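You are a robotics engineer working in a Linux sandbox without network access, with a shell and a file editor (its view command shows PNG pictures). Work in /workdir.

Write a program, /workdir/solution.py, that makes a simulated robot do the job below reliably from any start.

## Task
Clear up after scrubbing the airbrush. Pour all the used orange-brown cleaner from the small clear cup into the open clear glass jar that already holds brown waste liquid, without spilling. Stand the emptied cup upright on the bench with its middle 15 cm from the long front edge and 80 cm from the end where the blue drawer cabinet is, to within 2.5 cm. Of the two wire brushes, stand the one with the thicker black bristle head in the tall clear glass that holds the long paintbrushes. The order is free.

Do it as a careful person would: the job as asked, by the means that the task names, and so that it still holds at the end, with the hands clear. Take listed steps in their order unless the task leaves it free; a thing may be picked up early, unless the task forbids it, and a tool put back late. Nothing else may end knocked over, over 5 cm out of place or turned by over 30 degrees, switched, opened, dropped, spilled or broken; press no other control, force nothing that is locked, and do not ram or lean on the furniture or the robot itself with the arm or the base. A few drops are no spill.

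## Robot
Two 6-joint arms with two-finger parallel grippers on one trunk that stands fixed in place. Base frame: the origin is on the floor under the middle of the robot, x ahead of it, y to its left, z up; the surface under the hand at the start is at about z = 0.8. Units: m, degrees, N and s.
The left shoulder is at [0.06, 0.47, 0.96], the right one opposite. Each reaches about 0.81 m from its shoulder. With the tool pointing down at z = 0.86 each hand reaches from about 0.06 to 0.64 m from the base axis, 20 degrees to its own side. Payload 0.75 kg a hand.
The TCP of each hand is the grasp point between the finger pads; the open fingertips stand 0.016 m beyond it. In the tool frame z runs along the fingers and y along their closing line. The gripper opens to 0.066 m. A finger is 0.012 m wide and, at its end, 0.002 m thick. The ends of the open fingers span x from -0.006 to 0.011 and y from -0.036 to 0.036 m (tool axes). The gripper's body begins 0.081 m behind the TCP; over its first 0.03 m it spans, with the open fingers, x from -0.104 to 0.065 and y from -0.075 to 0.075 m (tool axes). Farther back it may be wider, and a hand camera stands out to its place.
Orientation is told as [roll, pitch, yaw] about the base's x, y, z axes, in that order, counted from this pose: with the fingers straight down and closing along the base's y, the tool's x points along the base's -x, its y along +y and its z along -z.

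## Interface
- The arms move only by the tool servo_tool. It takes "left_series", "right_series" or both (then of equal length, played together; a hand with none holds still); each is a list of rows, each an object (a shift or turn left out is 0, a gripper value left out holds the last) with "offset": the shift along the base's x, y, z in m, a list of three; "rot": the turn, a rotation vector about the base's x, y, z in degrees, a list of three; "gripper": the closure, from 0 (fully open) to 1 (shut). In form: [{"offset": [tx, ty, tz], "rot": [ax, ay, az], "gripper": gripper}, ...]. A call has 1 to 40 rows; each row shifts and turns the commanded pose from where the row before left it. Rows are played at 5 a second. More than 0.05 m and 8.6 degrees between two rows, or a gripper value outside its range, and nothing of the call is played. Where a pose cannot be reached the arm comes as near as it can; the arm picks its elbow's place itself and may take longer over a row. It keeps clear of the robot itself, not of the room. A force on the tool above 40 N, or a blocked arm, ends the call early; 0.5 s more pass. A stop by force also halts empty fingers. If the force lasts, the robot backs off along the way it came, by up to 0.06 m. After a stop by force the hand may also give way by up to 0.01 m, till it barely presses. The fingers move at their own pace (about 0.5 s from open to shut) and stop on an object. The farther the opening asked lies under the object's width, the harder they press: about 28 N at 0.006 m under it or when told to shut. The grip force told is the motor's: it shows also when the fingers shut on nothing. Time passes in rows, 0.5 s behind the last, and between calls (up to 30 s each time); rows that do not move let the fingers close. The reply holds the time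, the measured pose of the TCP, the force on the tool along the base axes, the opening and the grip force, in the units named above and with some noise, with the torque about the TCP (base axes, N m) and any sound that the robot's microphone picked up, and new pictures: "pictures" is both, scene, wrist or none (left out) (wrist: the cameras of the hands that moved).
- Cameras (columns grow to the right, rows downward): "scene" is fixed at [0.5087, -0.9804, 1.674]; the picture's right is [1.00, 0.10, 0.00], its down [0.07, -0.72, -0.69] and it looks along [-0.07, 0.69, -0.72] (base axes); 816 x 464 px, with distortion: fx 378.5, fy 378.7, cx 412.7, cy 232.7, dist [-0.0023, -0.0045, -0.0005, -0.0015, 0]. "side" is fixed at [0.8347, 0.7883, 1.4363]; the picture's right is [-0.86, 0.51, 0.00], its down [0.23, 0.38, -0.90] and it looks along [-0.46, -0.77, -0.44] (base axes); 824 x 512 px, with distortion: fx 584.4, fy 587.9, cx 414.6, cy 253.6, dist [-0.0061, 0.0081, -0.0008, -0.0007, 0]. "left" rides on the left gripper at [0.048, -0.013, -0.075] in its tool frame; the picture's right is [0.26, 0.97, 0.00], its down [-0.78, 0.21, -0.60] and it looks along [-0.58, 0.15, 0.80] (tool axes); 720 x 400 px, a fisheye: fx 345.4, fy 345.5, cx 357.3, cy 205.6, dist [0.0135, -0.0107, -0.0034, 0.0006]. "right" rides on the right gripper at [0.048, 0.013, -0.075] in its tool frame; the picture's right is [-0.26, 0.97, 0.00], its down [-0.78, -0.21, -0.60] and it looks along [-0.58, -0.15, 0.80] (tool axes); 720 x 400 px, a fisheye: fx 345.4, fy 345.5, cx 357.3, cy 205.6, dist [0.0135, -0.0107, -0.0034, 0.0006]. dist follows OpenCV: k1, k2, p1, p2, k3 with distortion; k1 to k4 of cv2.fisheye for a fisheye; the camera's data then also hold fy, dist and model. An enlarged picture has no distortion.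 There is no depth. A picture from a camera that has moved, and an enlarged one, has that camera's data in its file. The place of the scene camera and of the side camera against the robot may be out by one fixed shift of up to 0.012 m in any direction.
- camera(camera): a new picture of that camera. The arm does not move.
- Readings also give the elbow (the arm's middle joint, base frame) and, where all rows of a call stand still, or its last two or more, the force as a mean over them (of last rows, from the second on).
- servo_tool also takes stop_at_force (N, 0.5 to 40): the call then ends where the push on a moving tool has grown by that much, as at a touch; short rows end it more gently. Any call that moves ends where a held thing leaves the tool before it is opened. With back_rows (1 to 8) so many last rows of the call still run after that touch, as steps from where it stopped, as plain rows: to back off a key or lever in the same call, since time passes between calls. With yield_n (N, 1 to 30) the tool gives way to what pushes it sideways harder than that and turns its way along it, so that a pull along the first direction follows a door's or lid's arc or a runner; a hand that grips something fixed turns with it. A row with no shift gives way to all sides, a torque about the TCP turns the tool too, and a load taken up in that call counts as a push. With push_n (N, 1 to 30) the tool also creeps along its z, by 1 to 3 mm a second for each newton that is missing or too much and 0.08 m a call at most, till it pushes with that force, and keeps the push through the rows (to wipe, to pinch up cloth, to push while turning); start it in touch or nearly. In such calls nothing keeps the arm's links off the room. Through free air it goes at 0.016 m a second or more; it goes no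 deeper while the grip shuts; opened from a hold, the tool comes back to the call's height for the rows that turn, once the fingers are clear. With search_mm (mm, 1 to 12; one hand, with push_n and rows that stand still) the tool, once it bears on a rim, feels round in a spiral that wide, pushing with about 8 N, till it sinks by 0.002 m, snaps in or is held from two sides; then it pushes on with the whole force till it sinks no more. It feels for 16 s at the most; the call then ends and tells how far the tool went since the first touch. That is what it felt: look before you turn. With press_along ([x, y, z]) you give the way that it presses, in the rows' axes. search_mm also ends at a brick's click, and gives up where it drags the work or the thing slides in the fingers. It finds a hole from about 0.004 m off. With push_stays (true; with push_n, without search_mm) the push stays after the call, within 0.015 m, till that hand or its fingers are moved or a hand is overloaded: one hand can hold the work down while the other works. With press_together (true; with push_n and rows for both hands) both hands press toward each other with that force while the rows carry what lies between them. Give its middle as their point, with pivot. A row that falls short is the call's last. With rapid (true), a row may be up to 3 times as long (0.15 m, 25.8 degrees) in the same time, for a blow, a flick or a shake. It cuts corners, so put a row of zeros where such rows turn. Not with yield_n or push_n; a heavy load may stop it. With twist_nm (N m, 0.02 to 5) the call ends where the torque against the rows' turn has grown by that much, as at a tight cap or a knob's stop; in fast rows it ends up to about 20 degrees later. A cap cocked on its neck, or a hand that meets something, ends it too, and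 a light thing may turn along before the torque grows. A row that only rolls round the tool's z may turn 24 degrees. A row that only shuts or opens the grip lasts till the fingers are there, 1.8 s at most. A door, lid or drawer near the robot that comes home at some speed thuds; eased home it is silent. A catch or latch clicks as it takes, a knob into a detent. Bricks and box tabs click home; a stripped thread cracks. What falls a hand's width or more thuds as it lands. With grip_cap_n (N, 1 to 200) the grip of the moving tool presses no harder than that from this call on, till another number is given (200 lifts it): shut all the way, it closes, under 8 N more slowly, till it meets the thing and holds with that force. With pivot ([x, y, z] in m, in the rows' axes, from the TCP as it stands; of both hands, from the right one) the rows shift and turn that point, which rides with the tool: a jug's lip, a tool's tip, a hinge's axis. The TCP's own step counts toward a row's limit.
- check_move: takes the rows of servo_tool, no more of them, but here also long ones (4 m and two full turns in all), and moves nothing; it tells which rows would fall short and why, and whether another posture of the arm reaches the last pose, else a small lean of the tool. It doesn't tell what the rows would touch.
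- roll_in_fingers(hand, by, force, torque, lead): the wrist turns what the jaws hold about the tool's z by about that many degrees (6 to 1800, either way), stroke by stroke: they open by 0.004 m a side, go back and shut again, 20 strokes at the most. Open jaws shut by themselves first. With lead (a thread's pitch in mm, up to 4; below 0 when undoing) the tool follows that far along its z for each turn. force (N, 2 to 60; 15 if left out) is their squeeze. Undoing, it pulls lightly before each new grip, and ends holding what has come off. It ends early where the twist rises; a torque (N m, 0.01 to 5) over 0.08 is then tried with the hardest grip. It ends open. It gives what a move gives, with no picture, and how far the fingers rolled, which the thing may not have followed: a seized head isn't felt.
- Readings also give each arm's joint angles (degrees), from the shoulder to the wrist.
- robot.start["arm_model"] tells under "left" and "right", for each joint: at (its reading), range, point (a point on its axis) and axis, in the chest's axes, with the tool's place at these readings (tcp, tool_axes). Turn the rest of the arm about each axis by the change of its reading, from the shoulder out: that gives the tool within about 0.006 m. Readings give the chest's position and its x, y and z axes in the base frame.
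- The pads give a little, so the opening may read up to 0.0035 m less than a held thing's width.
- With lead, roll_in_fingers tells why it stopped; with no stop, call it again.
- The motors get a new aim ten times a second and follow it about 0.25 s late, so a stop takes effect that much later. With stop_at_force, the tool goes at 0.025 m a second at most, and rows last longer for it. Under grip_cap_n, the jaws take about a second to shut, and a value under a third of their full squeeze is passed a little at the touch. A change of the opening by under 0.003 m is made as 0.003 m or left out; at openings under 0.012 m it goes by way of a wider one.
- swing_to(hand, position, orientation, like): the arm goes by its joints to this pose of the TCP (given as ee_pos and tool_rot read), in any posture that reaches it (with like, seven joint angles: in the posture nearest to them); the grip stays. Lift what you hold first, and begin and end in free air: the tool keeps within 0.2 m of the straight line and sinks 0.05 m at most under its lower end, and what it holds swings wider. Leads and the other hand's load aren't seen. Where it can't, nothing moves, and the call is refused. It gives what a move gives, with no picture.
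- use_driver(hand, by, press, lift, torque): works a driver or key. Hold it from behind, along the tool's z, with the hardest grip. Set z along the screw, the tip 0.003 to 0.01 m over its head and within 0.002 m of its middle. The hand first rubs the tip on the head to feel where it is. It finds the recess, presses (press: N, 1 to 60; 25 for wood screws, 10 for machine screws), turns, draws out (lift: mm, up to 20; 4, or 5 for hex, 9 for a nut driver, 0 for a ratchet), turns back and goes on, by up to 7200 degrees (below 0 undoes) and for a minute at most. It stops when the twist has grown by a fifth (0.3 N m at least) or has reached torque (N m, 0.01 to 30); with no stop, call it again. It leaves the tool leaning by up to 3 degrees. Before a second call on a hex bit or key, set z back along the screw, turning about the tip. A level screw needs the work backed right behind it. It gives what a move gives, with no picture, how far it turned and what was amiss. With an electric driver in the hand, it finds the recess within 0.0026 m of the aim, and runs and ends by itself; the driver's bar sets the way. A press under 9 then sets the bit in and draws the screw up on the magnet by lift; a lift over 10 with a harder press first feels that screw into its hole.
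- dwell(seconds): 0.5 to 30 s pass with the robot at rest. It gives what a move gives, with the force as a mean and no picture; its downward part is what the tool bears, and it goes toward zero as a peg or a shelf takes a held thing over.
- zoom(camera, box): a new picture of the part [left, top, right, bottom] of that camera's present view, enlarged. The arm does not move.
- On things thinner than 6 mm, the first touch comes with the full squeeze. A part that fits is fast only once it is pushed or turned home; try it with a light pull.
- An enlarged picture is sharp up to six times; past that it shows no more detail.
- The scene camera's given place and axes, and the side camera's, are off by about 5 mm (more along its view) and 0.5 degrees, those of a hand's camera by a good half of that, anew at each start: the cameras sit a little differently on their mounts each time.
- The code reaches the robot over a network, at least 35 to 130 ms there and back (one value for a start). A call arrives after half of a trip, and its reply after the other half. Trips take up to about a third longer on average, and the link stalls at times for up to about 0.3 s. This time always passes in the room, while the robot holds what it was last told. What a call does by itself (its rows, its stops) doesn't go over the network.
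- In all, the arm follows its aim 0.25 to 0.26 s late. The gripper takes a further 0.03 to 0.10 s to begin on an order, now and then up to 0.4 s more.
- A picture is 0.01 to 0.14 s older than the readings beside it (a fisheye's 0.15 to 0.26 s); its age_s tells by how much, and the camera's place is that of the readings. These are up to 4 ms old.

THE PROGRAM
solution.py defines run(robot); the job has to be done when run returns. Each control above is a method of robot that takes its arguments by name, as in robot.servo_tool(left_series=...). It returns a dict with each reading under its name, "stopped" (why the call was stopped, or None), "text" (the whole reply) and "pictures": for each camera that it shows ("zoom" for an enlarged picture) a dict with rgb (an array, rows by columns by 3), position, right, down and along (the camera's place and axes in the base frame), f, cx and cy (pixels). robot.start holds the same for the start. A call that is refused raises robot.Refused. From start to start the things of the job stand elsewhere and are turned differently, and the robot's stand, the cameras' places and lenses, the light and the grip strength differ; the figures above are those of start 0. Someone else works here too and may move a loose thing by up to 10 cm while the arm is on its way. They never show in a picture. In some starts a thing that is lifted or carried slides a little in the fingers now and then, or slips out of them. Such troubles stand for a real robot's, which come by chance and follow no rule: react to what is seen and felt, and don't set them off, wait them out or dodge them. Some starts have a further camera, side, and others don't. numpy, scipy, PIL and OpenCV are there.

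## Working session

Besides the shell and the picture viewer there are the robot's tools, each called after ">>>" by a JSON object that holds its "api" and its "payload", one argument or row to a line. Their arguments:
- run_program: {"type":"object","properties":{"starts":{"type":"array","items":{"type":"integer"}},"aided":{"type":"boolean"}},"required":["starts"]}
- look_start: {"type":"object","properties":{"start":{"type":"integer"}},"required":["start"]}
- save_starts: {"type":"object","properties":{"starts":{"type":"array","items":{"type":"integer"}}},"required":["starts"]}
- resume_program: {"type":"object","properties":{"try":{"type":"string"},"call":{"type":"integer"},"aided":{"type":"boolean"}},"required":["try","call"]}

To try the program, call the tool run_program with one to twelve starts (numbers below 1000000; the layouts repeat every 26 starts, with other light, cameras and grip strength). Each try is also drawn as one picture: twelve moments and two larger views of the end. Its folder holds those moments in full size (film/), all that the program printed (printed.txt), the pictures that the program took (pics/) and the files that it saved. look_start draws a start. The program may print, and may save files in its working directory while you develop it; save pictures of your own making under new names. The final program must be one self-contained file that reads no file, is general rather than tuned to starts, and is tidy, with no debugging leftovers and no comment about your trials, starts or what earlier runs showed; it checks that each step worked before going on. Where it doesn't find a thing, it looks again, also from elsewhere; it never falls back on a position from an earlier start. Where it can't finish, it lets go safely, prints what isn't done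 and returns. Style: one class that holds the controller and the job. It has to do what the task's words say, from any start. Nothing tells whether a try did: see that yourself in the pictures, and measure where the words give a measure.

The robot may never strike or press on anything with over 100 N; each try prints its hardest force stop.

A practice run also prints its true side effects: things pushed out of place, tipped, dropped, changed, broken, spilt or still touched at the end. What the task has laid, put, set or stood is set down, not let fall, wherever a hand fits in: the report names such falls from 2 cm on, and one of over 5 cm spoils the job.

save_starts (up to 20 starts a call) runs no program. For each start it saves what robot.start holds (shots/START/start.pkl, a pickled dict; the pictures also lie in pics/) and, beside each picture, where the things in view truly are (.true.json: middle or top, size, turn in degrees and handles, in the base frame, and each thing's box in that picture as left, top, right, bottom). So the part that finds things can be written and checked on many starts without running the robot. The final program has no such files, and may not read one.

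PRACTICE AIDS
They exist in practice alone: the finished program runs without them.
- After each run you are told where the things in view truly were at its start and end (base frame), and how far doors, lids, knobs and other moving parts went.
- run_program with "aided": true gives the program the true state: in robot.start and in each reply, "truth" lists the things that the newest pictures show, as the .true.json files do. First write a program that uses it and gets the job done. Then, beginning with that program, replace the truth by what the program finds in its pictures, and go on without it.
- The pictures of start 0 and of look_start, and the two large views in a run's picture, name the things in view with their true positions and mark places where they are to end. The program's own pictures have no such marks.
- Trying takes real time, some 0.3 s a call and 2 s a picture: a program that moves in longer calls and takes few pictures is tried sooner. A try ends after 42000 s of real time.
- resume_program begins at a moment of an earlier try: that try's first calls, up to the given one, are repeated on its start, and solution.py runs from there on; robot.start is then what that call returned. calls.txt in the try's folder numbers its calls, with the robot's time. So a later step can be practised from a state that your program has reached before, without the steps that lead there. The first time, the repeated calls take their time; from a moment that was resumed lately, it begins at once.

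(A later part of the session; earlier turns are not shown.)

```bash
cd /workdir && cat src/d_control.py && cat exp7.py && ls runs/015_start*/
```

```text
class Cleanup:
    """The robot's controller and the job."""

    def __init__(self, robot):
        self.robot = robot
        self.reading = robot.start
        self.arms = {hand: self.read_arm(hand) for hand in HANDS}
        self.errors = {camera: np.zeros(len(HAND_DOUBT)) for camera in robot.start["pictures"]}
        self.fixed = [camera for camera in self.errors if camera not in HANDS]
        self.tints = dict.fromkeys(self.errors, 1.0)
        self.first = {camera: self.balance(camera, picture) for camera, picture in robot.start["pictures"].items()}
        self.views, self.links, self.grains = [], [], []
        self.plane = self.bare = self.goal = self.bristles = None
        self.places, self.missing = {}, []
        self.paintbrushes, self.handle = circle(1, 0), X

    # ------------------------------------------------------------ readings

    def read_arm(self, hand):
        start = self.robot.start
        model, origin, chest = start["arm_model"][hand], start["chest position"], np.array(start["chest axes"])
        limits = np.radians(model["range"])[JOINTS] + [LIMIT_MARGIN, -LIMIT_MARGIN]
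        limits[[2, 4], 0] = LEAST_ELBOW, LEAST_WRIST
        return Record(zero=np.radians(model["at"])[JOINTS], limits=limits,
                      points=np.array(model["point"])[JOINTS] @ chest + origin,
                      axes=unit(np.array(model["axis"])[JOINTS] @ chest),
                      tcp=model["tcp"] @ chest + origin, rot=from_axes(model["tool_axes"] @ chest),
                      lag=np.zeros(6), drift=np.zeros(6), held=None, seat=None, load=np.zeros((0, 3)))

    def read_pose(self, hand):
        """The TCP's place and turn as they are read, and joint angles that agree with them."""
        place = np.array(self.reading[hand + "_ee_pos"])
        rot = Rotation.from_euler("xyz", self.reading[hand + "_tool_rot"], degrees=True).as_matrix() @ aim(0.0)
        q = np.radians(self.reading[hand + "_joint angles"])[JOINTS]
        near, near_rot, points, axes = forward(self.arms[hand], q)
        change = np.c_[np.cross(axes, near - points), 0.2 * np.array(axes)]
        miss = np.r_[place - near, 0.2 * to_vector(rot @ near_rot.T)]
        return place, rot, q + np.linalg.solve(change @ change.T + 1e-5 * np.eye(6), change @ miss)

    def offsets(self, hand):
        """What the joint readings are off by: always, and in the posture of the last look."""
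        return self.errors[hand][:6] + self.arms[hand].drift

    def joints(self, hand):
        return self.read_pose(hand)[2] + self.offsets(hand)

    def pose(self, hand, q=None):
        """The TCP's calibrated place and turn, now or at the given joint angles."""
        place, rot, _, _ = forward(self.arms[hand], self.joints(hand) if q is None else q)
        return place + self.errors[hand][12:], rot

    def solve(self, hand, place, rot):
        return inverse(self.arms[hand], place - self.errors[hand][12:], rot)

    def opening(self, hand):
        return self.reading[hand + "_width"]

    # ------------------------------------------------------------ motion

    def servo(self, hand, rows, **options):
        self.reading = self.robot.servo_tool(**{hand + "_series": rows}, **options)
        return self.reading["stopped"]

    def grip(self, hand, opening, force=200):
        closure = float(np.clip(1 - opening / FULL_OPENING, 0, 1))
        self.servo(hand, [{"gripper": closure}] * 8, grip_cap_n=force)

    def play(self, hand, q):
        """How far each joint trails its command before friction lets it move."""
        arm = self.arms[hand]
        reach = norm((forward(arm, q)[0] - arm.points[1])[:2])
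        return np.array([0.15, 0.25 + 1.3 * reach, 0.3, 0.15, 0.2, 0.15]) * DEG

    def follow(self, hand, path, chunk):
        """Go through joint angles, one to a row; each chunk starts from the measured pose."""
        arm = self.arms[hand]
        before = self.joints(hand)
        for part in np.array_split(path, -(-len(path) // chunk)):
            q, lag = self.joints(hand), arm.lag
            aims = [q + lag]
            for goal in part + np.linspace(1, 0, len(part) + 1)[1:, None] ** 2 * (q - before):
                play = self.play(hand, goal)
                lag, q = np.clip(lag + 6 * (goal - q), -play, play), goal
                aims += list(self.sweep(hand, aims[-1], goal + lag, 0.045, 8 * DEG))
            places, rots, _, _ = forward(arm, np.array(aims) - self.offsets(hand))
            rows = [{"offset": shift.tolist(), "rot": (spin / DEG).tolist()}
                    for shift, spin in zip(np.diff(places, axis=0), to_vector(rots[1:] @ inv(rots[:-1])))]
            stopped = self.servo(hand, rows + [{}])
            arm.lag, before = np.clip(aims[-1] - self.joints(hand), -play, play), part[-1]
            if stopped:
                return stopped
        return None

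    def sweep(self, hand, start, goal, step=0.035, swing=6.5 * DEG):
        """Evenly spaced joint angles from start to goal."""
        places, rots = self.pose(hand, np.linspace(start, goal, 9))
        pace = max(norm(np.diff(places, axis=0)).max() / step, norm(to_vector(rots[1:] @ inv(rots[:-1]))).max() / swing)
        return np.linspace(start, goal, int(8 * pace) + 2)[1:]

    def line(self, hand, place, rot, step=0.02, swing=5 * DEG, start=None):
        """Joint angles that take the TCP straight to a pose."""
        here, here_rot = self.pose(hand, start)
        spin = to_vector(rot @ here_rot.T)
        parts = np.linspace(0, 1, int(max(norm(place - here) / step, norm(spin) / swing)) + 2)[1:, None]
        return self.solve(hand, here + parts * (place - here), from_vector(parts * spin) @ here_rot)

    def go(self, hand, path, chunk=12):
        """Follow a path to its end; friction can read as a force on a stretched arm, which then goes on."""
        if slack(self.arms[hand], path).min() < min(-LIMIT_MARGIN, slack(self.arms[hand], self.joints(hand))):
            raise RuntimeError(f"the {hand} arm cannot reach that far")
        for _ in range(3):
            stopped = self.follow(hand, path, chunk)
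            if not stopped:
                return
            if "force" not in stopped or not strain(self.joints(hand)):
                break
            path = path[norm(path - self.joints(hand)).argmin():]
        raise RuntimeError(f"the {hand} arm {stopped}")

    def move(self, hand, place, rot, step=0.02, within=None):
        """Go straight to a pose; with a tolerance, make up for what the soft joints fall short."""
        for _ in range(6 if within else 1):
            self.go(hand, self.line(hand, place, rot, step))
            if within and norm(self.pose(hand)[0] - place) < within:
                break

    def settle(self, hand, place, rot):
        """Come down gently to a pose at which the fingers, or what they hold, touch the bench."""
        for _ in range(2):
            self.move(hand, place - 0.0015 * Z, rot, 0.002)
            if self.pose(hand)[0][2] < place[2] + 0.0015:
                break

    def rise(self, hand, height, step=0.012):
        place, rot = self.pose(hand)
        path = self.line(hand, place + height * Z, rot, step)
        self.go(hand, path[:max(1, np.cumprod(slack(self.arms[hand], path) > -LIMIT_MARGIN).sum())])

    def body(self, hand, q, opening=None, load=None):
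        """Points on the hand, its load and the underside of its forearm."""
        arm = self.arms[hand]
        place, rot, joints, _ = forward(arm, q)
        shape = np.vstack([hand_shape(self.opening(hand) if opening is None else opening),
                           arm.load if load is None else load])
        forearm = np.moveaxis(np.linspace(joints[2], joints[4], 12), 0, -2) - 0.03 * Z
        aside = 0.025 * unit(np.cross(Z, joints[4] - joints[2]))[..., None, :]
        return np.concatenate([place[..., None, :] + shape @ inv(rot), forearm - aside, forearm + aside], -2)

    def clearance(self, hand, q, ignore=(), opening=None, load=None):
        """The gap between the arm and all on the bench; with the bench ignored, the fingers may touch it."""
        points = self.body(hand, q, opening, load)
        gap = points[..., 2] - BENCH - LOW_THINGS
        if "bench" in ignore:
            gap[norm(points - self.pose(hand, q)[0][..., None, :]) < 0.06] = 1
            gap += (LOW_THINGS + 0.01) * (self.room(points) > 0.005)
        for name, centre in self.places.items():
            if name not in ignore:
                local, (radius, height) = points - centre, OUTLINES[name]
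                gap = np.minimum(gap, np.maximum(norm(local[..., :2]) - radius, local[..., 2] - height))
                if name == "glass":
                    gap = np.minimum(gap, paintbrush_gap(local, self.paintbrushes))
        return gap.min(-1)

    def room(self, points):
        """How far the bare wood reaches around these points."""
        step = self.plane[1, 0, 0] - self.plane[0, 0, 0]
        cells = np.clip(((points - self.plane[0, 0])[..., :2] / step).astype(int), 0, np.array(self.bare.shape) - 1)
        return self.bare[cells[..., 0], cells[..., 1]]

    def elbow_room(self, points):
        """How far these points are from the end of the bare wood and from the things of the job."""
        return reduce(np.minimum, [norm(points - place) - OUTLINES[name][0] for name, place in self.places.items()],
                      self.room(points))

    def ways_out(self, hand, q):
        """Paths from a posture: none, straight up or back, and on to a posture higher than all on the bench."""
        arm, (place, rot) = self.arms[hand], self.pose(hand, q)
        ways = [q[None]]
        inward = unit((arm.points[1] - place) * [1, 1, 0])
        for way in (0.1 * Z, -0.1 * rot[:, 2], 0.25 * Z, 0.14 * (Z - rot[:, 2]), 0.2 * Z + 0.07 * inward):
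            path = np.vstack([q, self.line(hand, place + way, rot, start=q)])
            while len(path) > 1 and not passable(arm, path, -LIMIT_MARGIN / 2):
                path = path[:-1]
            ways.append(path)
        for path in ways[:]:
            out = (self.pose(hand, path[-1])[0] - arm.points[1]) * [1, 1, 0]
            above = arm.points[1] * [1, 1, 0] + unit(out) * np.clip(norm(out), 0.25, 0.5) + (BENCH + 0.35) * Z
            high = self.solve(hand, above, aim(angle_about(Z, X, out), 20 * DEG))
            ways.append(np.vstack([path, self.sweep(hand, path[-1], np.r_[high[:5], path[-1, 5]])]))
        return ways

    def travel(self, hand, goal):
        """Go to a posture by the shortest of several ways that keeps clear."""
        start = self.joints(hand)
        wanted = min(0.035, self.clearance(hand, np.array([start, goal])).min() - 0.002)
        paths = [np.vstack([out[1:], self.sweep(hand, out[-1], back[-1], 0.03, 6 * DEG), back[-2::-1]])
                 for out, back in product(self.ways_out(hand, start), self.ways_out(hand, goal))]
        best = Record(gap=-1.0)
        for path in sorted(paths, key=lambda path: len(path) + 300 * strain(path).max() ** 2):
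            gap = self.clearance(hand, path).min()
            if gap > best.gap + 0.001:
                best = Record(gap=gap, path=path)
            if gap >= wanted:
                break
        if best.gap < min(0.006, wanted):
            raise RuntimeError(f"there is no clear way for the {hand} arm")
        if norm(goal - start) > 25 * DEG:
            self.arms[hand].drift = np.zeros(6)
        self.go(hand, self.eased(hand, np.vstack([start, best.path])))

    def eased(self, hand, path):
        """The same path in shorter steps where it comes near something."""
        gap = self.clearance(hand, path)
        pace = np.clip(np.minimum(gap[1:], gap[:-1]) / 0.04, 0.3, 1)
        return np.vstack([self.sweep(hand, a, b, 0.036 * share, 7 * DEG * share)
                          for a, b, share in zip(path, path[1:], pace)])

    def level_way(self, hand, place, rot):
        """The lowest clear path that takes a held thing round the shoulder to a pose without tipping it."""
        arm, start = self.arms[hand], self.joints(hand)
        ends, rots = map(np.array, zip(self.pose(hand), (place, rot)))
        out = (ends - arm.points[1]) * [1, 1, 0]
        bearings = angle_about(Z, X, out)
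        headings = bearings + angle_about(Z, np.cross(Z, out), rots[:, :, 1])
        slopes = turn(Z, -headings) @ rots
        wanted = min(0.02, self.clearance(hand, np.array([start, self.solve(hand, place, rot)])).min() - 0.003)
        parts = np.linspace(0, 1, int(max(norm(out[1] - out[0]) / 0.015, np.ptp(headings) / (4 * DEG))) + 3)
        rots = turn(Z, np.interp(parts, [0, 1], headings)) @ from_vector(
            parts[:, None] * to_vector(slopes[1] @ slopes[0].T)) @ slopes[0]
        for height, bulge in zip(*combinations(np.arange(0.04, 0.34, 0.04), [0, -0.05, 0.05, -0.1])):
            reach = np.interp(parts, [0, 1], norm(out)) + bulge * np.sin(np.pi * parts)
            places = arm.points[1] + reach[:, None] * (turn(Z, np.interp(parts, [0, 1], bearings)) @ X)
            places[:, 2] = np.interp(parts, [0, 1], np.maximum(ends[:, 2], BENCH + height))
            across = self.solve(hand, places, rots)
            path = np.vstack([self.line(hand, places[0], rots[0], 0.015), across[1:],
                              self.line(hand, place, rot, 0.015, start=across[-1])])
            if passable(arm, path, -LIMIT_MARGIN) and self.clearance(hand, path).min() >= wanted:
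                return path
        return None

    def carry(self, hand, *poses):
        """Carry a thing to the first of these poses that has a level way; return which it was."""
        for number, pose in enumerate(poses):
            path = self.level_way(hand, *pose)
            if path is not None:
                self.go(hand, path, chunk=18)
                return number
        raise RuntimeError(f"there is no clear way to carry the {self.arms[hand].held}")

    def watch(self, hand, target, stand=None):
        """Point a hand's camera at a target, from above a stand or else from the hand's parking place."""
        arm = self.arms[hand]
        out = 0.24 * X if stand is None else (stand - arm.points[1]) * [1, 1, 0]
        reach, roll = combinations(np.linspace(0.22, np.clip(norm(out), 0.22, 0.6), 6), HEADINGS[::2])
        places = arm.points[1] * [1, 1, 0] + reach[:, None] * unit(out) + (BENCH + 0.33) * Z
        sights = unit(target - places)
        rots = aim(angle_about(Z, X, sights), np.arccos(-sights[:, 2])) @ turn(Z, roll) @ turn(Y, SIGHT)
        q = self.solve(hand, places, rots)
        self.travel(hand, q[choose(f"the {hand} hand finds no place to look from",
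                                   10 * reach - 0.1 * norm(q - self.joints(hand)) - 0.2 * np.abs(q[:, 3]),
                                   slack(arm, q) > 0, self.clearance(hand, q) > 0.03)])

    def park(self, hand, target=None):
        """Draw a hand back in front of its shoulder, facing the middle of the bench or a target."""
        arm = self.arms[hand]
        if arm.held == "cup":
            place = np.r_[arm.points[1, :2] + [0.3, 0], BENCH + 0.17]
            self.carry(hand, *[(place, aim(heading * DEG, *arm.seat[3:])) for heading in (60, -60, 100, -100)])
        else:
            self.watch(hand, np.array([0.45, 0.0, BENCH]) if target is None else target)

    # ------------------------------------------------------------ cameras and calibration

    def balance(self, camera, picture):
        """Take a camera's colour cast from the bare wood in front of the robot; return the picture without it."""
        image, seen = flatten(self.new_view(camera, picture), grid((0.28, -0.5), (0.48, 0.5), 0.004))
        if seen.sum() > 500:
            tint = WOOD / (np.median(image[seen], 0) + 1)
            self.tints[camera] = np.clip(tint / tint.min(), 1, 1.35)
        return self.new_view(camera, picture)

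    def new_view(self, camera, picture):
        rgb = np.minimum(picture["rgb"] * self.tints[camera], 255).astype(np.uint8)
        view = Record(camera=camera, rgb=rgb, dist=picture.get("dist"),
                      fisheye=picture.get("model") == "fisheye", centre=np.array([picture["cx"], picture["cy"]]),
                      focal=np.array([picture["f"], picture.get("fy", picture["f"])]),
                      offset=np.array(picture["position"]), q=None, free=None, error=np.zeros(6),
                      axes=from_axes([picture["right"], picture["down"], picture["along"]]))
        if camera in HANDS:
            place, rot, view.q = self.read_pose(camera)
            view.offset, view.axes = (view.offset - place) @ rot, rot.T @ view.axes
            view.error += self.arms[camera].drift
        self.place_view(view)
        if camera in HANDS:
            view.free = self.beside_fingers(view)
        return view

    def place_view(self, view):
        """Set a picture's calibrated pose; return how it turns and shifts with each error."""
        error = self.errors[view.camera]
        mount = error[6:12]
        place, rot, points, axes = np.zeros(3), np.eye(3), np.zeros((6, 3)), np.zeros((6, 3))
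        if view.q is not None:
            place, rot, points, axes = forward(self.arms[view.camera], view.q + error[:6] + view.error)
        view.place = place + rot @ (view.offset + mount[3:]) + error[12:]
        view.rot = rot @ from_vector(mount[:3]) @ view.axes
        by_joints = np.c_[axes, np.cross(axes, view.place - points)].T
        return np.c_[by_joints, np.kron(np.eye(2), rot), np.eye(6)[:, 3:], by_joints]

    def beside_fingers(self, view):
        """The part of a hand's picture that its fingers and the lens's rim leave free."""
        place, rot = self.pose(view.camera)
        shape = hand_shape(self.opening(view.camera) + 1e-4)
        shape = shape[shape[:, 2] > -0.062]
        outline = np.zeros(view.rgb.shape[:2], np.uint8)
        for side in (-1, 1):
            finger = shape[shape[:, 1] * side > 0, None] + 0.008 * np.r_[np.eye(3), -np.eye(3)]
            pixels = project(view, place + finger.reshape(-1, 3) @ rot.T)
            cv2.fillConvexPoly(outline, cv2.convexHull(pixels.astype(np.int32)), 1)
        grey = morph(~wooden(view.rgb) & (view.rgb.max(-1) < 130), cv2.MORPH_OPEN, 2)
        hidden = morph(grey & (outline > 0), cv2.MORPH_DILATE, 3)
        if view.fisheye:
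            hidden |= norm(np.indices(hidden.T.shape).T - view.centre) > hidden.shape[1] / 2 - 10
        return (~hidden).astype(np.uint8)

    def picture(self, camera):
        return self.new_view(camera, self.robot.camera(camera=camera)["pictures"][camera])

    def outlook(self, camera):
        """A camera's present pose and lens, without a new picture."""
        view = Record(**vars(self.first[camera]))
        if camera in HANDS:
            view.q, view.error = self.read_pose(camera)[2], self.arms[camera].drift
        self.place_view(view)
        return view

    def close_ups(self, cameras, points):
        """Enlarged pictures of these points from those of the cameras that have them in view."""
        views = []
        for camera in cameras:
            whole = self.outlook(camera)
            pixels = project(whole, points)
            if in_picture(whole, pixels).mean() > 0.4:
                size = np.array(whole.rgb.shape[1::-1])
                frame = np.r_[np.maximum(pixels.min(0) - 12, 0), np.minimum(pixels.max(0) + 12, size)]
                reply = self.robot.zoom(camera=camera, box=[int(edge) for edge in frame])
                views.append(self.new_view(camera, reply["pictures"]["zoom"]))
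        return views

    def adjust(self, rounds):
        """Fit the errors of joints and mounts so that all pictures agree on the bench's grain."""
        errors = list(self.errors.values()) + [view.error for view in self.views]
        doubt = np.concatenate([HAND_DOUBT if camera in HANDS else FIXED_DOUBT for camera in self.errors]
                               + [POSTURE_DOUBT] * len(self.views))
        slots = np.split(np.arange(len(doubt)), np.cumsum([len(error) for error in errors])[:-1])
        slot = {id(error): numbers for error, numbers in zip(errors, slots)}
        for _ in range(rounds):
            effect = {id(view): self.place_view(view) for view in self.views}
            stiffness, pull = np.diag(doubt ** -2), -np.concatenate(errors) / doubt ** 2
            for (one, rays), (other, other_rays) in self.links:
                (spots, change), (other_spots, other_change) = bench_hits(one, rays), bench_hits(other, other_rays)
                miss = spots - other_spots
                weight = 1 / np.hypot(0.0015, norm(miss) * min(1.5, 0.001 / np.median(norm(miss))))
                change = np.concatenate([change @ effect[id(one)], -other_change @ effect[id(other)]], -1)
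                change = (change * weight[:, None, None]).reshape(miss.size, -1)
                numbers = np.concatenate([slot[id(error)] for view in (one, other)
                                          for error in (self.errors[view.camera], view.error)])
                np.add.at(stiffness, np.ix_(numbers, numbers), change.T @ change)
                np.add.at(pull, numbers, -change.T @ (miss * weight[:, None]).ravel())
            step = np.linalg.solve(stiffness, pull)
            for error, numbers in zip(errors, slots):
                error += step[numbers]
        for view in self.views:
            self.place_view(view)

    def link(self, new, known, plane, reach, most):
        """Tie a picture to those that share most of the bench with it; return how many it was tied to."""
        shared = sorted(known, key=lambda other: -(other.mask[::4, ::4] * new.mask[::4, ::4]).sum())
        links = [match_grain(new, other, plane, reach) for other in shared[:most]]
        links = [link for link in links if link]
        self.links += links
        return len(links)

    def calibrate(self, views):
        self.views = list(views)
        for step, reach in ((0.0025, 0.09), (0.0015, 0.012)):
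            self.plane, self.links = grid((0.12, -1.1), (0.82, 0.8), step), []
            self.grains = [grain(view, self.plane) for view in views]
            for count, new in enumerate(self.grains):
                self.link(new, self.grains[:count], self.plane, reach, 6)
            self.adjust(6)
        tied = {id(view): view.camera for link in self.links for view, _ in link}
        return all(list(tied.values()).count(hand) >= 3 for hand in HANDS)

    def look(self, hand):
        """A hand's picture, which also refines the calibration for this posture."""
        self.reading = self.robot.dwell(seconds=0.5)
        view = self.picture(hand)
        if self.link(grain(view, self.plane), self.grains, self.plane, 0.012, 3):
            self.views.append(view)
            self.adjust(3)
            self.arms[hand].drift = view.error.copy()
        return view

    def survey(self):
        """Picture the bench from above in varied postures and calibrate on these pictures."""
        views = [self.first[hand] for hand in HANDS]
        for hand in HANDS:
            shoulder = self.arms[hand].points[1]
            inward = -np.sign(shoulder[1])
            for ahead, aside, height, heading, tilt in SURVEY:
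                place = np.r_[shoulder[:2] + [ahead, inward * aside], BENCH + height]
                self.travel(hand, self.solve(hand, place, aim(inward * heading * DEG, tilt * DEG)))
                self.reading = self.robot.dwell(seconds=0.5)
                views.append(self.picture(hand))
            self.park(hand)
            self.reading = self.robot.dwell(seconds=0.5)
            views.append(self.picture(hand))
        views = [self.picture(camera) for camera in self.fixed] + views
        if not self.calibrate(views):
            raise RuntimeError("the cameras could not be calibrated on the bench")
        return views

NAMES = {'cup': 'small plastic cup', 'jar': 'waste jar', 'glass': 'tall glass', 'brush': 'big cleaning brush'}
NOSIDE = False
def at(c): return f'[{len(c.robot.calls) - 1} t{c.robot.t:.0f}]'
def true_place(c, name):
    t = c.robot.truth(NAMES[name])
    if not t: return np.zeros(3), X, {'yaw': 0, 'tilt': 0, 'centre': np.zeros(3), 'foot_top_z': 0}
    p = np.r_[t['centre'][:2], BENCH]; d = turn(Z, (t['yaw'] - 90) * DEG) @ X
    if name == 'brush': p = p - .0355 * d
    return p, d, t
def wrap(owner, name, after=None, before=None):
    f = owner[name] if isinstance(owner, dict) else getattr(owner, name)
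    def g(*a, **k):
        if before: before(*a, **k)
        r = f(*a, **k)
        if after: after(r, *a, **k)
        return r
    owner.__setitem__(name, g) if isinstance(owner, dict) else setattr(owner, name, g)
FITS = []; CUR = []
wrap(globals(), 'best_fit', lambda r, n, V, *a: FITS.append((V[0].camera[:2] if len(V) == 1 else len(V), r)))
def flush(p):
    o = ' | '.join(f'{k} {((f.spot - p)[:2] * 1e3).round()} {f.score:.2f}' for k, f in FITS); FITS.clear(); return o
wrap(globals(), 'likely_spots', lambda r, n, *a: log(at(CUR[0]), 'likely', n, flush(true_place(CUR[0], n)[0])))
def ex(r, c, n, spot, hand=None):
    p = true_place(c, n)[0]; log(at(c), 'examine', n, hand, ((spot - p)[:2] * 1e3).round(), '->', r and ((r.place - p)[:2] * 1e3).round(), ':', flush(p))
wrap(Cleanup, 'examine', ex)
wrap(globals(), 'wire_way', lambda r, V, h, a: log('     wire', r is not None and round(angle_about(Z, true_place(CUR[0], 'brush')[1], r) / DEG)))
wrap(globals(), 'paintbrush_sides', lambda r, *a: log('     sides', np.sort((angle_about(Z, X, r) / DEG - true_place(CUR[0], 'glass')[2]['yaw'] + 20) % 360 - 20).round().astype(int)))
LAST = {}
wrap(globals(), 'outline_fit', lambda r, V, P, *a, **k: LAST.__setitem__(id(P), r[0].max()))
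wrap(globals(), 'head_fit', lambda r, V, *a: LAST.__setitem__('head', {v.camera: round(x, 2) for v, x in zip(V, r[0].max(1))}))
def intool(c, h, n):
    p, R = c.pose(h); t = true_place(c, n)[2]; return f'w {c.opening(h)}' if not t['foot_top_z'] else f'{((t["centre"] - p) @ R * 1e3).round()} tilt {t["tilt"]} z {t["foot_top_z"]} w {c.opening(h)}'
wrap(Cleanup, 'see_cup_in_hand', lambda r, c, h: log(at(c), 'cup in hand', (c.arms[h].seat * [1e3, 1e3, 1e3, 57.3, 57.3]).round(), f'{LAST[id(CUP_CLOSE_UP)]:.2f} floor {LAST[id(CUP_FLOOR)]:.2f}', intool(c, h, 'cup')))
def tips(r, c, h):
    cv2.imwrite(f'tips{len(c.robot.calls):03d}.png', (r * 200).clip(0, 255).astype(np.uint8))
    if c.bristles is not None: log(at(c), 'tips', (r < .25).sum() / 100, 'uncovered', cv2.distanceTransform((c.bristles & (r > .6)).astype(np.uint8), cv2.DIST_L2, 3).max().round(1), intool(c, h, 'brush'))
wrap(Cleanup, 'see_fingertips', tips)
wrap(Cleanup, 'see_brush_in_glass', lambda r, c, h: log(at(c), 'in glass', LAST['head'], true_place(c, 'brush')[2]))
wrap(Cleanup, 'seize', lambda r, c, h, n, s: log(at(c), 'seized', h, n, intool(c, h, n)))
wrap(Cleanup, 'release', None, lambda c, h, s: log(at(c), 'release', h, intool(c, h, c.arms[h].held)))
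_print = print
def print(*a, **k):
    if 'file' not in k and CUR:
        e = sys.exc_info()[1]; _print(at(CUR[0]), 'PRINT', *a, '/'.join(x.name for x in traceback.extract_tb(e.__traceback__)[1:] if x.name != 'g') if e else '', file=LOG, flush=True)
    _print(*a, **k)
def run(robot):
    spy = Spy(robot); t = time.time()
    if NOSIDE: spy.start = {**spy.start, 'pictures': {k: v for k, v in spy.start['pictures'].items() if k != 'side'}}
    try: CUR[:] = [Cleanup(spy)]; CUR[0].run()
    except Exception: log(traceback.format_exc()); _print(traceback.format_exc()[-400:])
    finally:
        import resource
        errs(CUR[0]); log('real', time.time() - t, 'cpu', time.process_time(), 'MB', resource.getrusage(0).ru_maxrss / 1e3, 'goal', CUR[0].goal)
        if type(robot).__name__ != 'Replay': pickle.dump(spy.calls, open('calls.pkl', 'wb'))
runs/015_start38/:
calls.pkl
calls.txt
film
film.png
log.txt
pics
printed.txt
solution.py
tips100.png
tips146.png
tips164.png

runs/015_start40/:
calls.pkl
calls.txt
film
film.png
log.txt
pics
printed.txt
solution.py
tips100.png
tips148.png
tips165.png

runs/015_start41/:
calls.pkl
calls.txt
film
film.png
log.txt
pics
printed.txt
solution.py
tips104.png
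tips143.png
tips159.png

runs/015_start44/:
calls.pkl
calls.txt
film
film.png
log.txt
pics
printed.txt
solution.py
tips099.png
tips147.png
tips164.png

runs/015_start45/:
calls.pkl
calls.txt
film
film.png
log.txt
pics
printed.txt
solution.py

runs/015_start46/:
calls.pkl
calls.txt
film
film.png
log.txt
pics
printed.txt
solution.py
tips101.png
tips143.png
tips161.png

runs/015_start47/:
calls.pkl
calls.txt
film
film.png
log.txt
pics
printed.txt
solution.py
tips103.png
tips151.png
tips168.png
tips230.png
tips268.png
tips284.png
tips346.png
tips362.png

runs/015_start50/:
calls.pkl
calls.txt
film
film.png
log.txt
pics
printed.txt
solution.py
tips101.png
tips142.png
tips161.png
```

```bash
cd /workdir && cat src/e_find.py src/a_head.py src/a_things.py src/c_shapes.py
```

```text
    # ------------------------------------------------------------ finding things

    def take_stock(self):
        """Calibrate, chart the bench, and find the things of the job."""
        views = self.survey()
        step = self.plane[1, 0, 0] - self.plane[0, 0, 0]
        wood = wood_chart(views, self.plane)
        top = morph(morph(wood, cv2.MORPH_OPEN, 0.009 / step), cv2.MORPH_CLOSE, 0.03 / step)
        normals, offsets = zip(first_edge(top, self.plane), first_edge(top.T, self.plane.swapaxes(0, 1)))
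        self.goal = np.r_[np.linalg.solve(normals, np.add(offsets, [FROM_FRONT, FROM_END])), BENCH]
        _, patches, sizes, _ = cv2.connectedComponentsWithStats(morph(~wood, cv2.MORPH_OPEN, 1).astype(np.uint8))
        bare = (patches == 0) | (sizes[patches, cv2.CC_STAT_AREA] * step ** 2 < 0.0005)
        bare &= self.plane[..., :2] @ normals[0] > offsets[0]
        self.bare = cv2.distanceTransform(bare.astype(np.uint8), cv2.DIST_L2, 3) * step
        self.missing = ["jar", "glass", "cup", "brush"]
        for name in self.missing[:]:
            self.locate(name, views, grid(*WORKSPACE, 0.005).reshape(-1, 3))

    def examine(self, name, spot, hand=None):
        """Measure a thing near a spot in enlarged pictures, or None; a working hand's camera counts most.

        A missing thing has to show in two pictures; for one that is expected there, one clear picture will do.
        """
        radius, height = OUTLINES[name]
        radius = 0.05 if name == "brush" else radius + 0.012
        cameras = self.fixed + [hand for hand, arm in self.arms.items() if arm.held != "brush"]
        views = self.close_ups(cameras, spot + np.vstack([circle(radius, 0), circle(radius, 1.2 * height)]))
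        if len(views) < 1 + (name in self.missing):
            return None
        fits = [best_fit(name, [view], spot, 0.014) for view in views]
        spots, scores = np.array([fit.spot for fit in fits]), np.array([fit.score for fit in fits])
        sights = unit(spot + height / 2 * Z - [view.place for view in views])
        agree = norm(np.cross(spots[:, None] - spots, sights)) < 0.008
        support = np.sort(agree * scores)[:, -2:].mean(-1)
        if name not in self.missing:
            support = np.maximum(support, 0.8 * scores)
        if support.max() < LEAST_FIT[name]:
            return None
        trust = agree[np.argmax(support + 0.01 * (agree @ scores))] * np.clip(scores / LEAST_FIT[name] - 0.8, 0, 0.4)
        trust *= [8 if view.camera == hand else 1 for view in views]
        weights = trust[:, None, None] * (np.eye(2) - sights[:, :2, None] * sights[:, None, :2])
        place = np.r_[np.linalg.solve(weights.sum(0), apply(weights, spots[:, :2]).sum(0)), BENCH]
        return Record(place=place, axis=fits[trust.argmax()].axis, views=[views[k] for k in np.flatnonzero(trust)])

    def locate(self, name, views, spots):
        """Try the spots where these pictures suggest a missing thing; tell whether it was at one of them."""
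        for other, place in self.places.items():
            if other not in self.missing:
                spots = spots[norm(spots - place) > OUTLINES[other][0] + 0.005]
        for spot in likely_spots(name, views, spots)[:3]:
            found = self.examine(name, spot)
            if found and name == "brush":
                self.handle = wire_way(found.views, found.place, found.axis)
            if found and name == "glass":
                self.paintbrushes = paintbrush_sides(views + found.views, found.place)
            if found and (name != "brush" or self.handle is not None):
                self.places[name] = found.place
                self.missing.remove(name)
                return True
        return False

    def look_round(self, target, stands):
        """Whole pictures of a place from all cameras, and from the hands above each of these stands."""
        views = []
        for hand in HANDS:
            self.park(hand, target)
        for hand in [hand for hand in HANDS if self.arms[hand].held != "cup"]:
            for stand in stands:
                self.watch(hand, target, stand)
                views.append(self.look(hand))
            self.park(hand, target)
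        return views + [self.look(hand) for hand in HANDS] + [self.picture(camera) for camera in self.fixed]

    def find(self, name):
        """Search for a missing thing: near where it was last, then from other places and all over the bench."""
        low, high = np.array(WORKSPACE)
        spots = grid(low, high, 0.005).reshape(-1, 3)
        centre = self.places.get(name, spots.mean(0))
        for reach, stands in ((0.16, circle(0.12, 0, 2)), (0.25, circle(0.2, 0, 3)), (1.5, circle(0.3, 0, 4))):
            if self.locate(name, self.look_round(centre, centre + stands), spots[norm(spots - centre) < reach]):
                return
        raise RuntimeError(f"the {name} is nowhere to be seen")

    def lose(self, name):
        if name not in self.missing:
            self.missing.append(name)

    def confirm(self, name, hand):
        """Check that a thing is still where it was, and refine its place for this hand."""
        found = self.examine(name, self.places[name], hand)
        if not found or norm(found.place - self.places[name]) > 0.012:
            self.lose(name)
            raise RuntimeError(f"the {name} is no longer where it was")
        if len(found.views) > 1 or found.views[0].camera == hand:
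            self.places[name] = found.place
        if name == "brush":
            wire = wire_way(found.views, found.place, found.axis)
            if wire is not None and wire @ self.handle > np.cos(25 * DEG):
                self.handle = wire
            elif abs(found.axis @ self.handle) < np.cos(25 * DEG):
                self.lose(name)
                raise RuntimeError("the brush has turned")

    def see_cup_in_hand(self, hand):
        """Measure how the cup sits in the fingers; tell whether its floor shows, as it does when empty."""
        self.insist("cup")
        arm, (place, rot) = self.arms[hand], self.pose(hand)
        view, = self.close_ups([hand], place + rot @ arm.load.mean(0) + box(*[(-0.025, 0.025)] * 3, 1))
        view.free = None
        seat, score = cup_seat(view, place, rot, arm.seat)
        if score < 0.3:
            raise RuntimeError("the cup does not show clearly in the fingers")
        arm.seat = seat
        foot, cup_rot = seated_cups(seat, place, rot)
        return outline_fit([view], CUP_FLOOR, foot + box(*[(-0.001, 0.001)] * 3, 0.0005), 0.0002, cup_rot)[0].max() > 0.45

    def see_fingertips(self, hand):
        """The brightness around a hand's fingertips, on a grid of 0.1 mm that rides with the tool."""
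        place, rot = self.pose(hand)
        plane = place + (FINGERTIP + grid((-0.016, -0.01), (0.016, 0.01), 0.0001, 0)) @ rot.T
        view, = self.close_ups([hand], plane.reshape(-1, 3))
        level = blur(flatten(view, plane)[0].max(-1).astype(np.float32), 2)
        return level / np.percentile(level, 90)

    def see_brush_in_hand(self, hand):
        """Check that the brush's head still covers what it did when it was gripped."""
        self.insist("brush")
        if morph(self.bristles & (self.see_fingertips(hand) > 0.6), cv2.MORPH_OPEN, 8).any():
            self.arms[hand].seat = None
            raise RuntimeError("the brush has slid in the fingers")

    def see_brush_in_glass(self, hand):
        """Look for the upright brush's head in the glass: from where the hand is, then from above."""
        glass = self.places["glass"]
        heads = box((-0.024, 0.024), (-0.024, 0.024), (0.08, 0.102), 0.002)
        heads = heads[norm(heads[:, :2]) < GLASS_RADIUS - HEAD_RADIUS]
        for stand in [None, *(glass + circle(0.04, 0, 3))]:
            if stand is not None:
                self.watch(hand, glass + 0.1 * Z, stand)
            views = self.close_ups(self.errors, glass + 1.5 * heads - 0.045 * Z)
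            if views and head_fit(views, glass + heads, unit(heads * [1.5, 1.5, 1]))[0].max() > LEAST_FIT["brush"]:
                return
        self.lose("brush")
        raise RuntimeError("the brush does not show in the glass")
"""Clear up after scrubbing an airbrush.

The cameras and joint readings are first calibrated on the grain of the bench. The cup is
then emptied into the waste jar and stood at its place, and the thick wire brush is stood
head up in the tall glass. Lengths are in metres and angles in radians.
"""
from functools import reduce
from itertools import product
from types import SimpleNamespace as Record

import cv2
import numpy as np
from scipy.spatial.transform import Rotation

X, Y, Z = np.eye(3)
DEG = np.pi / 180
HANDS = ("right", "left")
BENCH = 0.8

# The arm: the real ones of its seven readings, and the margins kept from their limits.
JOINTS = [0, 1, 3, 4, 5, 6]
LEAST_ELBOW, EASY_ELBOW, LEAST_WRIST, LIMIT_MARGIN = 31 * DEG, 58 * DEG, 14 * DEG, 4 * DEG
FULL_OPENING = 0.066
FINGERTIP = np.array([0.002, 0.0, 0.016])

# How far off may be: six joint readings, a camera's turn and place on its mount, an arm's foot.
HAND_DOUBT = np.r_[np.array([1, 0.7, 0.7, 3.5, 1.7, 1.7, 0.4, 0.4, 0.4]) * DEG, [0.004] * 3, [0.001] * 3]
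FIXED_DOUBT = np.r_[np.full(9, 0.4 * DEG), [0.008] * 3, [0.001] * 3]
POSTURE_DOUBT = np.array([0.15, 0.2, 0.25, 0.3, 0.25, 0.25]) * DEG


# Postures to look from: metres ahead of the shoulder, inward and over the bench; heading and tilt.
SURVEY = [(0.33, 0.28, 0.32, 20, -8), (0.38, 0.22, 0.31, 100, 0), (0.38, 0.14, 0.31, 165, -10),
          (0.34, 0.24, 0.31, -75, 10), (0.30, -0.16, 0.32, -45, -5), (0.22, 0.30, 0.32, 25, 25)]
HEADINGS = np.arange(-180, 180, 10) * DEG
SIGHT = 40 * DEG

# The colour of the bench's wood, to which every camera is balanced, and the part that is searched.
WOOD = np.array([1.42, 1.0, 0.53])
WORKSPACE = (0.2, -0.6), (0.79, 0.5)

# The cup's place: from the front edge, and from the cabinet's end, which is on the robot's right.
FROM_FRONT, FROM_END, PLACE_TOLERANCE = 0.15, 0.80, 0.018

# Outlines to keep clear of, as (radius, height), and the height of the odds and ends that lie about.
OUTLINES = {"cup": (0.02, 0.032), "jar": (0.037, 0.096), "glass": (0.033, 0.15), "brush": (0.012, 0.008)}
LOW_THINGS = 0.03
CUP_HEIGHT, CUP_RADIUS, JAR_HEIGHT, GLASS_HEIGHT, GLASS_RADIUS = 0.031, 0.0195, 0.095, 0.15, 0.0295
HEAD_LENGTH, HEAD_RADIUS, BRUSH_LENGTH, PAINTBRUSH_HEIGHT = 0.025, 0.004, 0.098, 0.242

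# The lines that show of the round things: rings as (radius, height), walls as two such pairs.
PROFILES = {"cup": Record(rings=[(0.014, 0.0005), (0.0178, 0.028), (0.0197, 0.0302), (0.0185, 0.0316)],
                          walls=[(0.014, 0.001, 0.016, 0.014), (0.016, 0.015, 0.018, 0.028)]),
            "jar": Record(rings=[(0.0355, 0.003), (0.0345, 0.014), (0.03, 0.094)],
                          walls=[(0.036, 0.006, 0.036, 0.04), (0.036, 0.043, 0.036, 0.075)]),
            "glass": Record(rings=[(0.03, 0.001), (0.028, 0.013), (0.0305, 0.149), (0.0295, 0.1495)],
                            walls=[(0.03, 0.003, 0.0305, 0.07), (0.0305, 0.08, 0.031, 0.147)])}
CUP_FLOOR = Record(rings=[(0.0088, 0.0012), (0.01, 0.0012)], walls=[])
CUP_CLOSE_UP = Record(rings=CUP_FLOOR.rings + [(0.0132, 0.0), (0.018, 0.0276), (0.0202, 0.0301), (0.0189, 0.0317)],
                      walls=[(0.0142, 0.002, 0.016, 0.0135), (0.0162, 0.0145, 0.018, 0.026)])
LEAST_FIT = {"cup": 0.36, "jar": 0.38, "glass": 0.34, "brush": 0.55}

# How things are held: the openings before and during the grip, and its force.
GRIPS = {"cup": Record(ready=0.056, least=0.024, most=0.043, force=6),
         "brush": Record(ready=0.0135, least=0.004, most=0.0115, force=12)}
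BRUSH_SLANT = 45 * DEG

# The cup's seat in the fingers: its rim's middle in the tool's frame, and the tool's tilt and lean when it is upright.
CUP_SEAT = np.array([0.001, 0.0, 0.003, 42 * DEG, 0.0])



# ---------------------------------------------------------------- shapes in pictures

def sample(view, image, points, pixels=None):
    """An image's values where a picture shows these points, and whether it does; the image may be scaled."""
    pixels = project(view, points) if pixels is None else pixels
    seen = in_picture(view, pixels)
    u, v = np.moveaxis(pixels * seen[..., None] + 0.5, -1, 0)
    if view.free is not None:
        seen &= view.free[v.astype(int), u.astype(int)] > 0
    rows, columns = np.divide(image.shape[:2], view.rgb.shape[:2])
    return image[(v * rows).astype(int), (u * columns).astype(int)], seen


def rescaled(view, point, detail):
    """The picture with pixels no finer than this length at a point, and their true length."""
    length = norm(point - view.place) / view.focal[0]
    factor = min(1, length / detail)
    return cv2.resize(view.rgb, None, fx=factor, fy=factor, interpolation=cv2.INTER_AREA), length / factor


def edges(view, point, detail):
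    """How clearly, and which way, a line runs through each pixel, as a vector of the doubled angle."""
    tones = blur(shades(rescaled(view, point, detail)[0]), 0.6)
    across, down = cv2.Sobel(tones, -1, 1, 0) / 8, cv2.Sobel(tones, -1, 0, 1) / 8
    tensor = blur(np.stack([across ** 2 - down ** 2, 2 * across * down, across ** 2 + down ** 2], -1).sum(2), 0.7)
    return tensor[..., :2] / (tensor[..., 2:] + 0.025 ** 2)


def outline(profile, eye, count):
    """Points on a round thing's rings and sides, for each of these eyes, and the line's way at each."""
    ring = np.vstack([circle(*ring, 2 * count) for ring in profile.rings])
    points, ways = [ring + 0 * eye[:, None]], [unit(np.cross(Z, ring)) + 0 * eye[:, None]]
    for (low, bottom, high, top), side in product(profile.walls, (-1, 1)):
        flare = (high - low) / (top - bottom)
        graze = np.arccos(np.clip((low + flare * (eye[:, 2] - bottom)) / norm(eye[:, :2]), -1, 1))
        out = (turn(Z, angle_about(Z, X, eye) + side * graze) @ X)[:, None]
        points.append(out * np.linspace(low, high, count)[:, None] + np.linspace(bottom, top, count)[:, None] * Z)
        ways.append(np.repeat(flare * out + Z, count, 1))
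    return np.concatenate(points, 1), np.concatenate(ways, 1)


def outline_fit(views, profile, feet, detail, rots=np.eye(3), count=16):
    """How well a round thing's lines, at each of these poses, lie on lines of the pictures."""
    rots = np.broadcast_to(rots, (len(feet), 3, 3))
    total, shown = np.zeros((2, len(views), len(feet)))
    for number, view in enumerate(views):
        lines = edges(view, feet.mean(0), detail)
        for part in np.array_split(np.arange(len(feet)), len(feet) // 1000 + 1):
            points, ways = outline(profile, apply(inv(rots[part]), view.place - feet[part]), count)
            points = feet[part, None] + points @ inv(rots[part])
            pixels = project(view, points)
            u, v = np.moveaxis(project(view, points + 0.001 * ways @ inv(rots[part])) - pixels, -1, 0)
            line, seen = sample(view, lines, points, pixels)
            agree = (line[..., 0] * (v * v - u * u) - 2 * line[..., 1] * u * v) / (u * u + v * v + 1e-9)
            total[number, part], shown[number, part] = (agree * seen).mean(-1), seen.mean(-1)
    return total, shown


def seated_cups(seats, place, rot):
    """The feet and turns of cups that have these seats in a hand."""
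    rots = rot @ inv(aim(0.0, seats[..., 3], seats[..., 4]))
    return place + seats[..., :3] @ rot.T - CUP_HEIGHT * rots[..., 2], rots


def cup_seat(view, place, rot, known):
    """How a hand's picture shows the cup to sit in its fingers, and how well; the search narrows on several leads."""
    spread = np.array([0.004, 0.0015, 0.004, 7 * DEG, 5 * DEG])
    leads, scatter = known[None], np.random.default_rng(0)
    for width in 0.7 ** np.arange(9):
        seats = np.vstack([leads, known, np.resize(leads, (1500, 5)) + width * spread * scatter.normal(size=(1500, 5))])
        feet, rots = seated_cups(seats, place, rot)
        score = outline_fit([view], CUP_CLOSE_UP, feet, max(0.0002, 0.0008 * width), rots, 12)[0][0]
        order = np.argsort(0.02 * norm((seats - known) / spread) - score)[:30]
        leads = seats[order]
    return leads[0], score[order[0]]


def tone(view, point, sigma):
    """A picture's brightness on a log scale, smoothed over this length at a point."""
    image, length = rescaled(view, point, sigma / 2)
    return np.log(blur(image.max(-1).astype(np.float32), sigma / length) + 8)


def dark_spots(views, points):
    """How much the pictures agree that something small and black is at these points."""
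    total, shown = 0.0, 1.0
    for view in views:
        level = tone(view, points.mean(0), 0.005)
        uu, uv, vv = (cv2.Sobel(level, -1, *order) / 4 for order in ((2, 0), (1, 1), (0, 2)))
        pit, seen = sample(view, (uu + vv) / 2 - np.hypot((uu - vv) / 2, uv), points)
        total, shown = total + np.tanh(pit / 0.03) * seen, shown + seen
    return total / shown


def head_fit(views, heads, ways):
    """How clearly a black bristle head, at each of these middles and ways, stands out in the pictures."""
    heads, ways = (part[:, None] for part in np.broadcast_arrays(heads, ways))
    sign, spread = (part[:, None] for part in combinations([-1, 1], [-0.75, -0.25, 0.25, 0.75]))
    total, shown = np.zeros((2, len(views), len(heads)))
    for number, view in enumerate(views):
        level, sight = tone(view, heads.mean((0, 1)), 0.0007), unit(heads - view.place)
        across = unit(np.cross(sight, ways))
        along = np.cross(across, sight)
        bulge = 0.9 * HEAD_RADIUS * np.abs((sight * ways).sum(-1, keepdims=True))
        sides = sign * HEAD_RADIUS * across + spread * HEAD_LENGTH / 2 * ways
        ends = sign * (HEAD_LENGTH / 2 * ways + bulge * along) + 0.6 * spread * HEAD_RADIUS * across
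        rim, out = heads + np.hstack([sides, ends]), np.hstack([sign * across, sign * along])
        (inner, seen), (outer, _) = sample(view, level, rim - 0.0014 * out), sample(view, level, rim + 0.0014 * out)
        total[number], shown[number] = (np.tanh(outer - inner) * seen).mean(-1), seen.mean(-1)
    return total, shown


def wire_way(views, head, axis):
    """The way, near a lying head's axis, in which the glitter of its twisted wire runs; or None."""
    ways = circle(1, 0, 900)
    plane = head + 0.003 * Z + np.arange(0.016, 0.07, 0.0003)[:, None, None] * ways
    evidence = np.zeros(len(ways))
    for view in views:
        image, seen = flatten(view, plane)
        level = blur(shades(image)[..., 0], 0.8)
        ripple = cv2.blur(np.abs(level - cv2.blur(level, (1, 7))), (3, 13)) * morph(seen, cv2.MORPH_ERODE, 4)
        glitter = np.quantile(np.max([np.roll(ripple, k, 1) for k in range(-8, 9, 2)], 0), 0.4, axis=0) + 0.004
        evidence += np.maximum(np.log(glitter / np.quantile(glitter, 0.85)), 0)
    evidence *= np.abs(ways @ axis) > np.cos(25 * DEG)
    ahead = ways @ ways[evidence.argmax()] > 0
    if evidence.max() < 0.7 + evidence[~ahead].max():
        return None
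    return unit(ways[ahead & (evidence > 0.8 * evidence.max())].mean(0))


def best_fit(name, views, spot, reach):
    """Where near a spot of the bench the pictures show a thing best, and how well."""
    for step in (0.002, 0.0007):
        spots = around(spot, reach, step)
        if name == "brush":
            number, heading = combinations(range(len(spots)), HEADINGS[:18])
            spots, axes = spots[number], turn(Z, heading) @ X
            total, shown = head_fit(views, spots + HEAD_RADIUS * Z, axes)
        else:
            axes, (total, shown) = 0 * spots + Z, outline_fit(views, PROFILES[name], spots, 0.0003 + step / 2)
        score = total.sum(0) / (0.8 * shown.sum(0) + 0.2)
        best = score.argmax()
        spot, reach = spots[best], step
    return Record(spot=spot, axis=axes[best], score=score[best])


def likely_spots(name, views, spots):
    """The few spots, of all these, where whole pictures show something like a thing; the likeliest first."""
    if name == "brush":
        score = dark_spots(views, spots + HEAD_RADIUS * Z)
    else:
        total, shown = outline_fit(views, PROFILES[name], spots, 0.002, count=6)
        score = total.sum(0) / (shown.sum(0) + 1)
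    fits = [best_fit(name, views, spots[k], 0.004) for k in peaks(spots, score, 0.025, 6)]
    return [fit.spot for fit in sorted(fits, key=lambda fit: -fit.score)]


def paintbrush_sides(views, foot):
    """The sides of the glass to which paintbrushes lean."""
    sides, heights = circle(1, 0, 60), np.linspace(0.1, 0.175, 16)[:, None]
    points = foot + sides[:, None] * paintbrush_radius(heights) + heights * Z
    paint, seen = np.swapaxes([sample(view, painted(view.rgb), points) for view in views], 0, 1)
    weight = seen.sum(-1) + 1e-3
    share = np.exp((np.log((paint & seen).sum(-1) / weight + 0.1) * weight).sum(0) / weight.sum(0))
    return sides[share >= (share.min() + share.max()) / 2]


def wood_chart(views, plane):
    """Where most of the pictures, weighted by their sharpness, show wood."""
    votes = np.zeros(plane.shape[:2])
    for view in views:
        image, seen = flatten(view, plane)
        votes += (wooden(image) - 0.5) * seen * ((view.place[2] - BENCH) * view.focal[0] / norm(plane - view.place) ** 2) ** 2
    return votes > 0


def first_edge(top, plane):
    """The straight edge where the bench's top begins along the first axis: its inward normal and offset."""
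    crossing = np.flatnonzero(top.sum(0) > 0.6 * top.sum(0).max())
    points = plane[top.argmax(0)[crossing], crossing, :2]
    dx, dy, x, y = cv2.fitLine((1000 * points).astype(np.float32), cv2.DIST_L1, 0, 0.01, 0.0001).ravel()
    normal = np.array([-dy, dx], float)
    normal *= np.sign(normal @ (plane[1, 0] - plane[0, 0])[:2])
    offset = normal @ [x, y] / 1000
    if np.mean(np.abs(points @ normal - offset) < 0.005) < 0.5 or top[0].mean() > 0.3:
        raise RuntimeError("an edge of the bench does not show")
    return normal, offset


def peaks(points, score, apart, most):
    """The numbers of the best points that lie this far from each other."""
    score, found = score.copy(), []
    while len(found) < most and np.isfinite(score.max()):
        found.append(score.argmax())
        score[norm(points - points[found[-1]]) < apart] = -np.inf
    return found


def around(point, reach, step):
    return grid(point - reach, point + reach + step / 2, step, point[2]).reshape(-1, 3)
```

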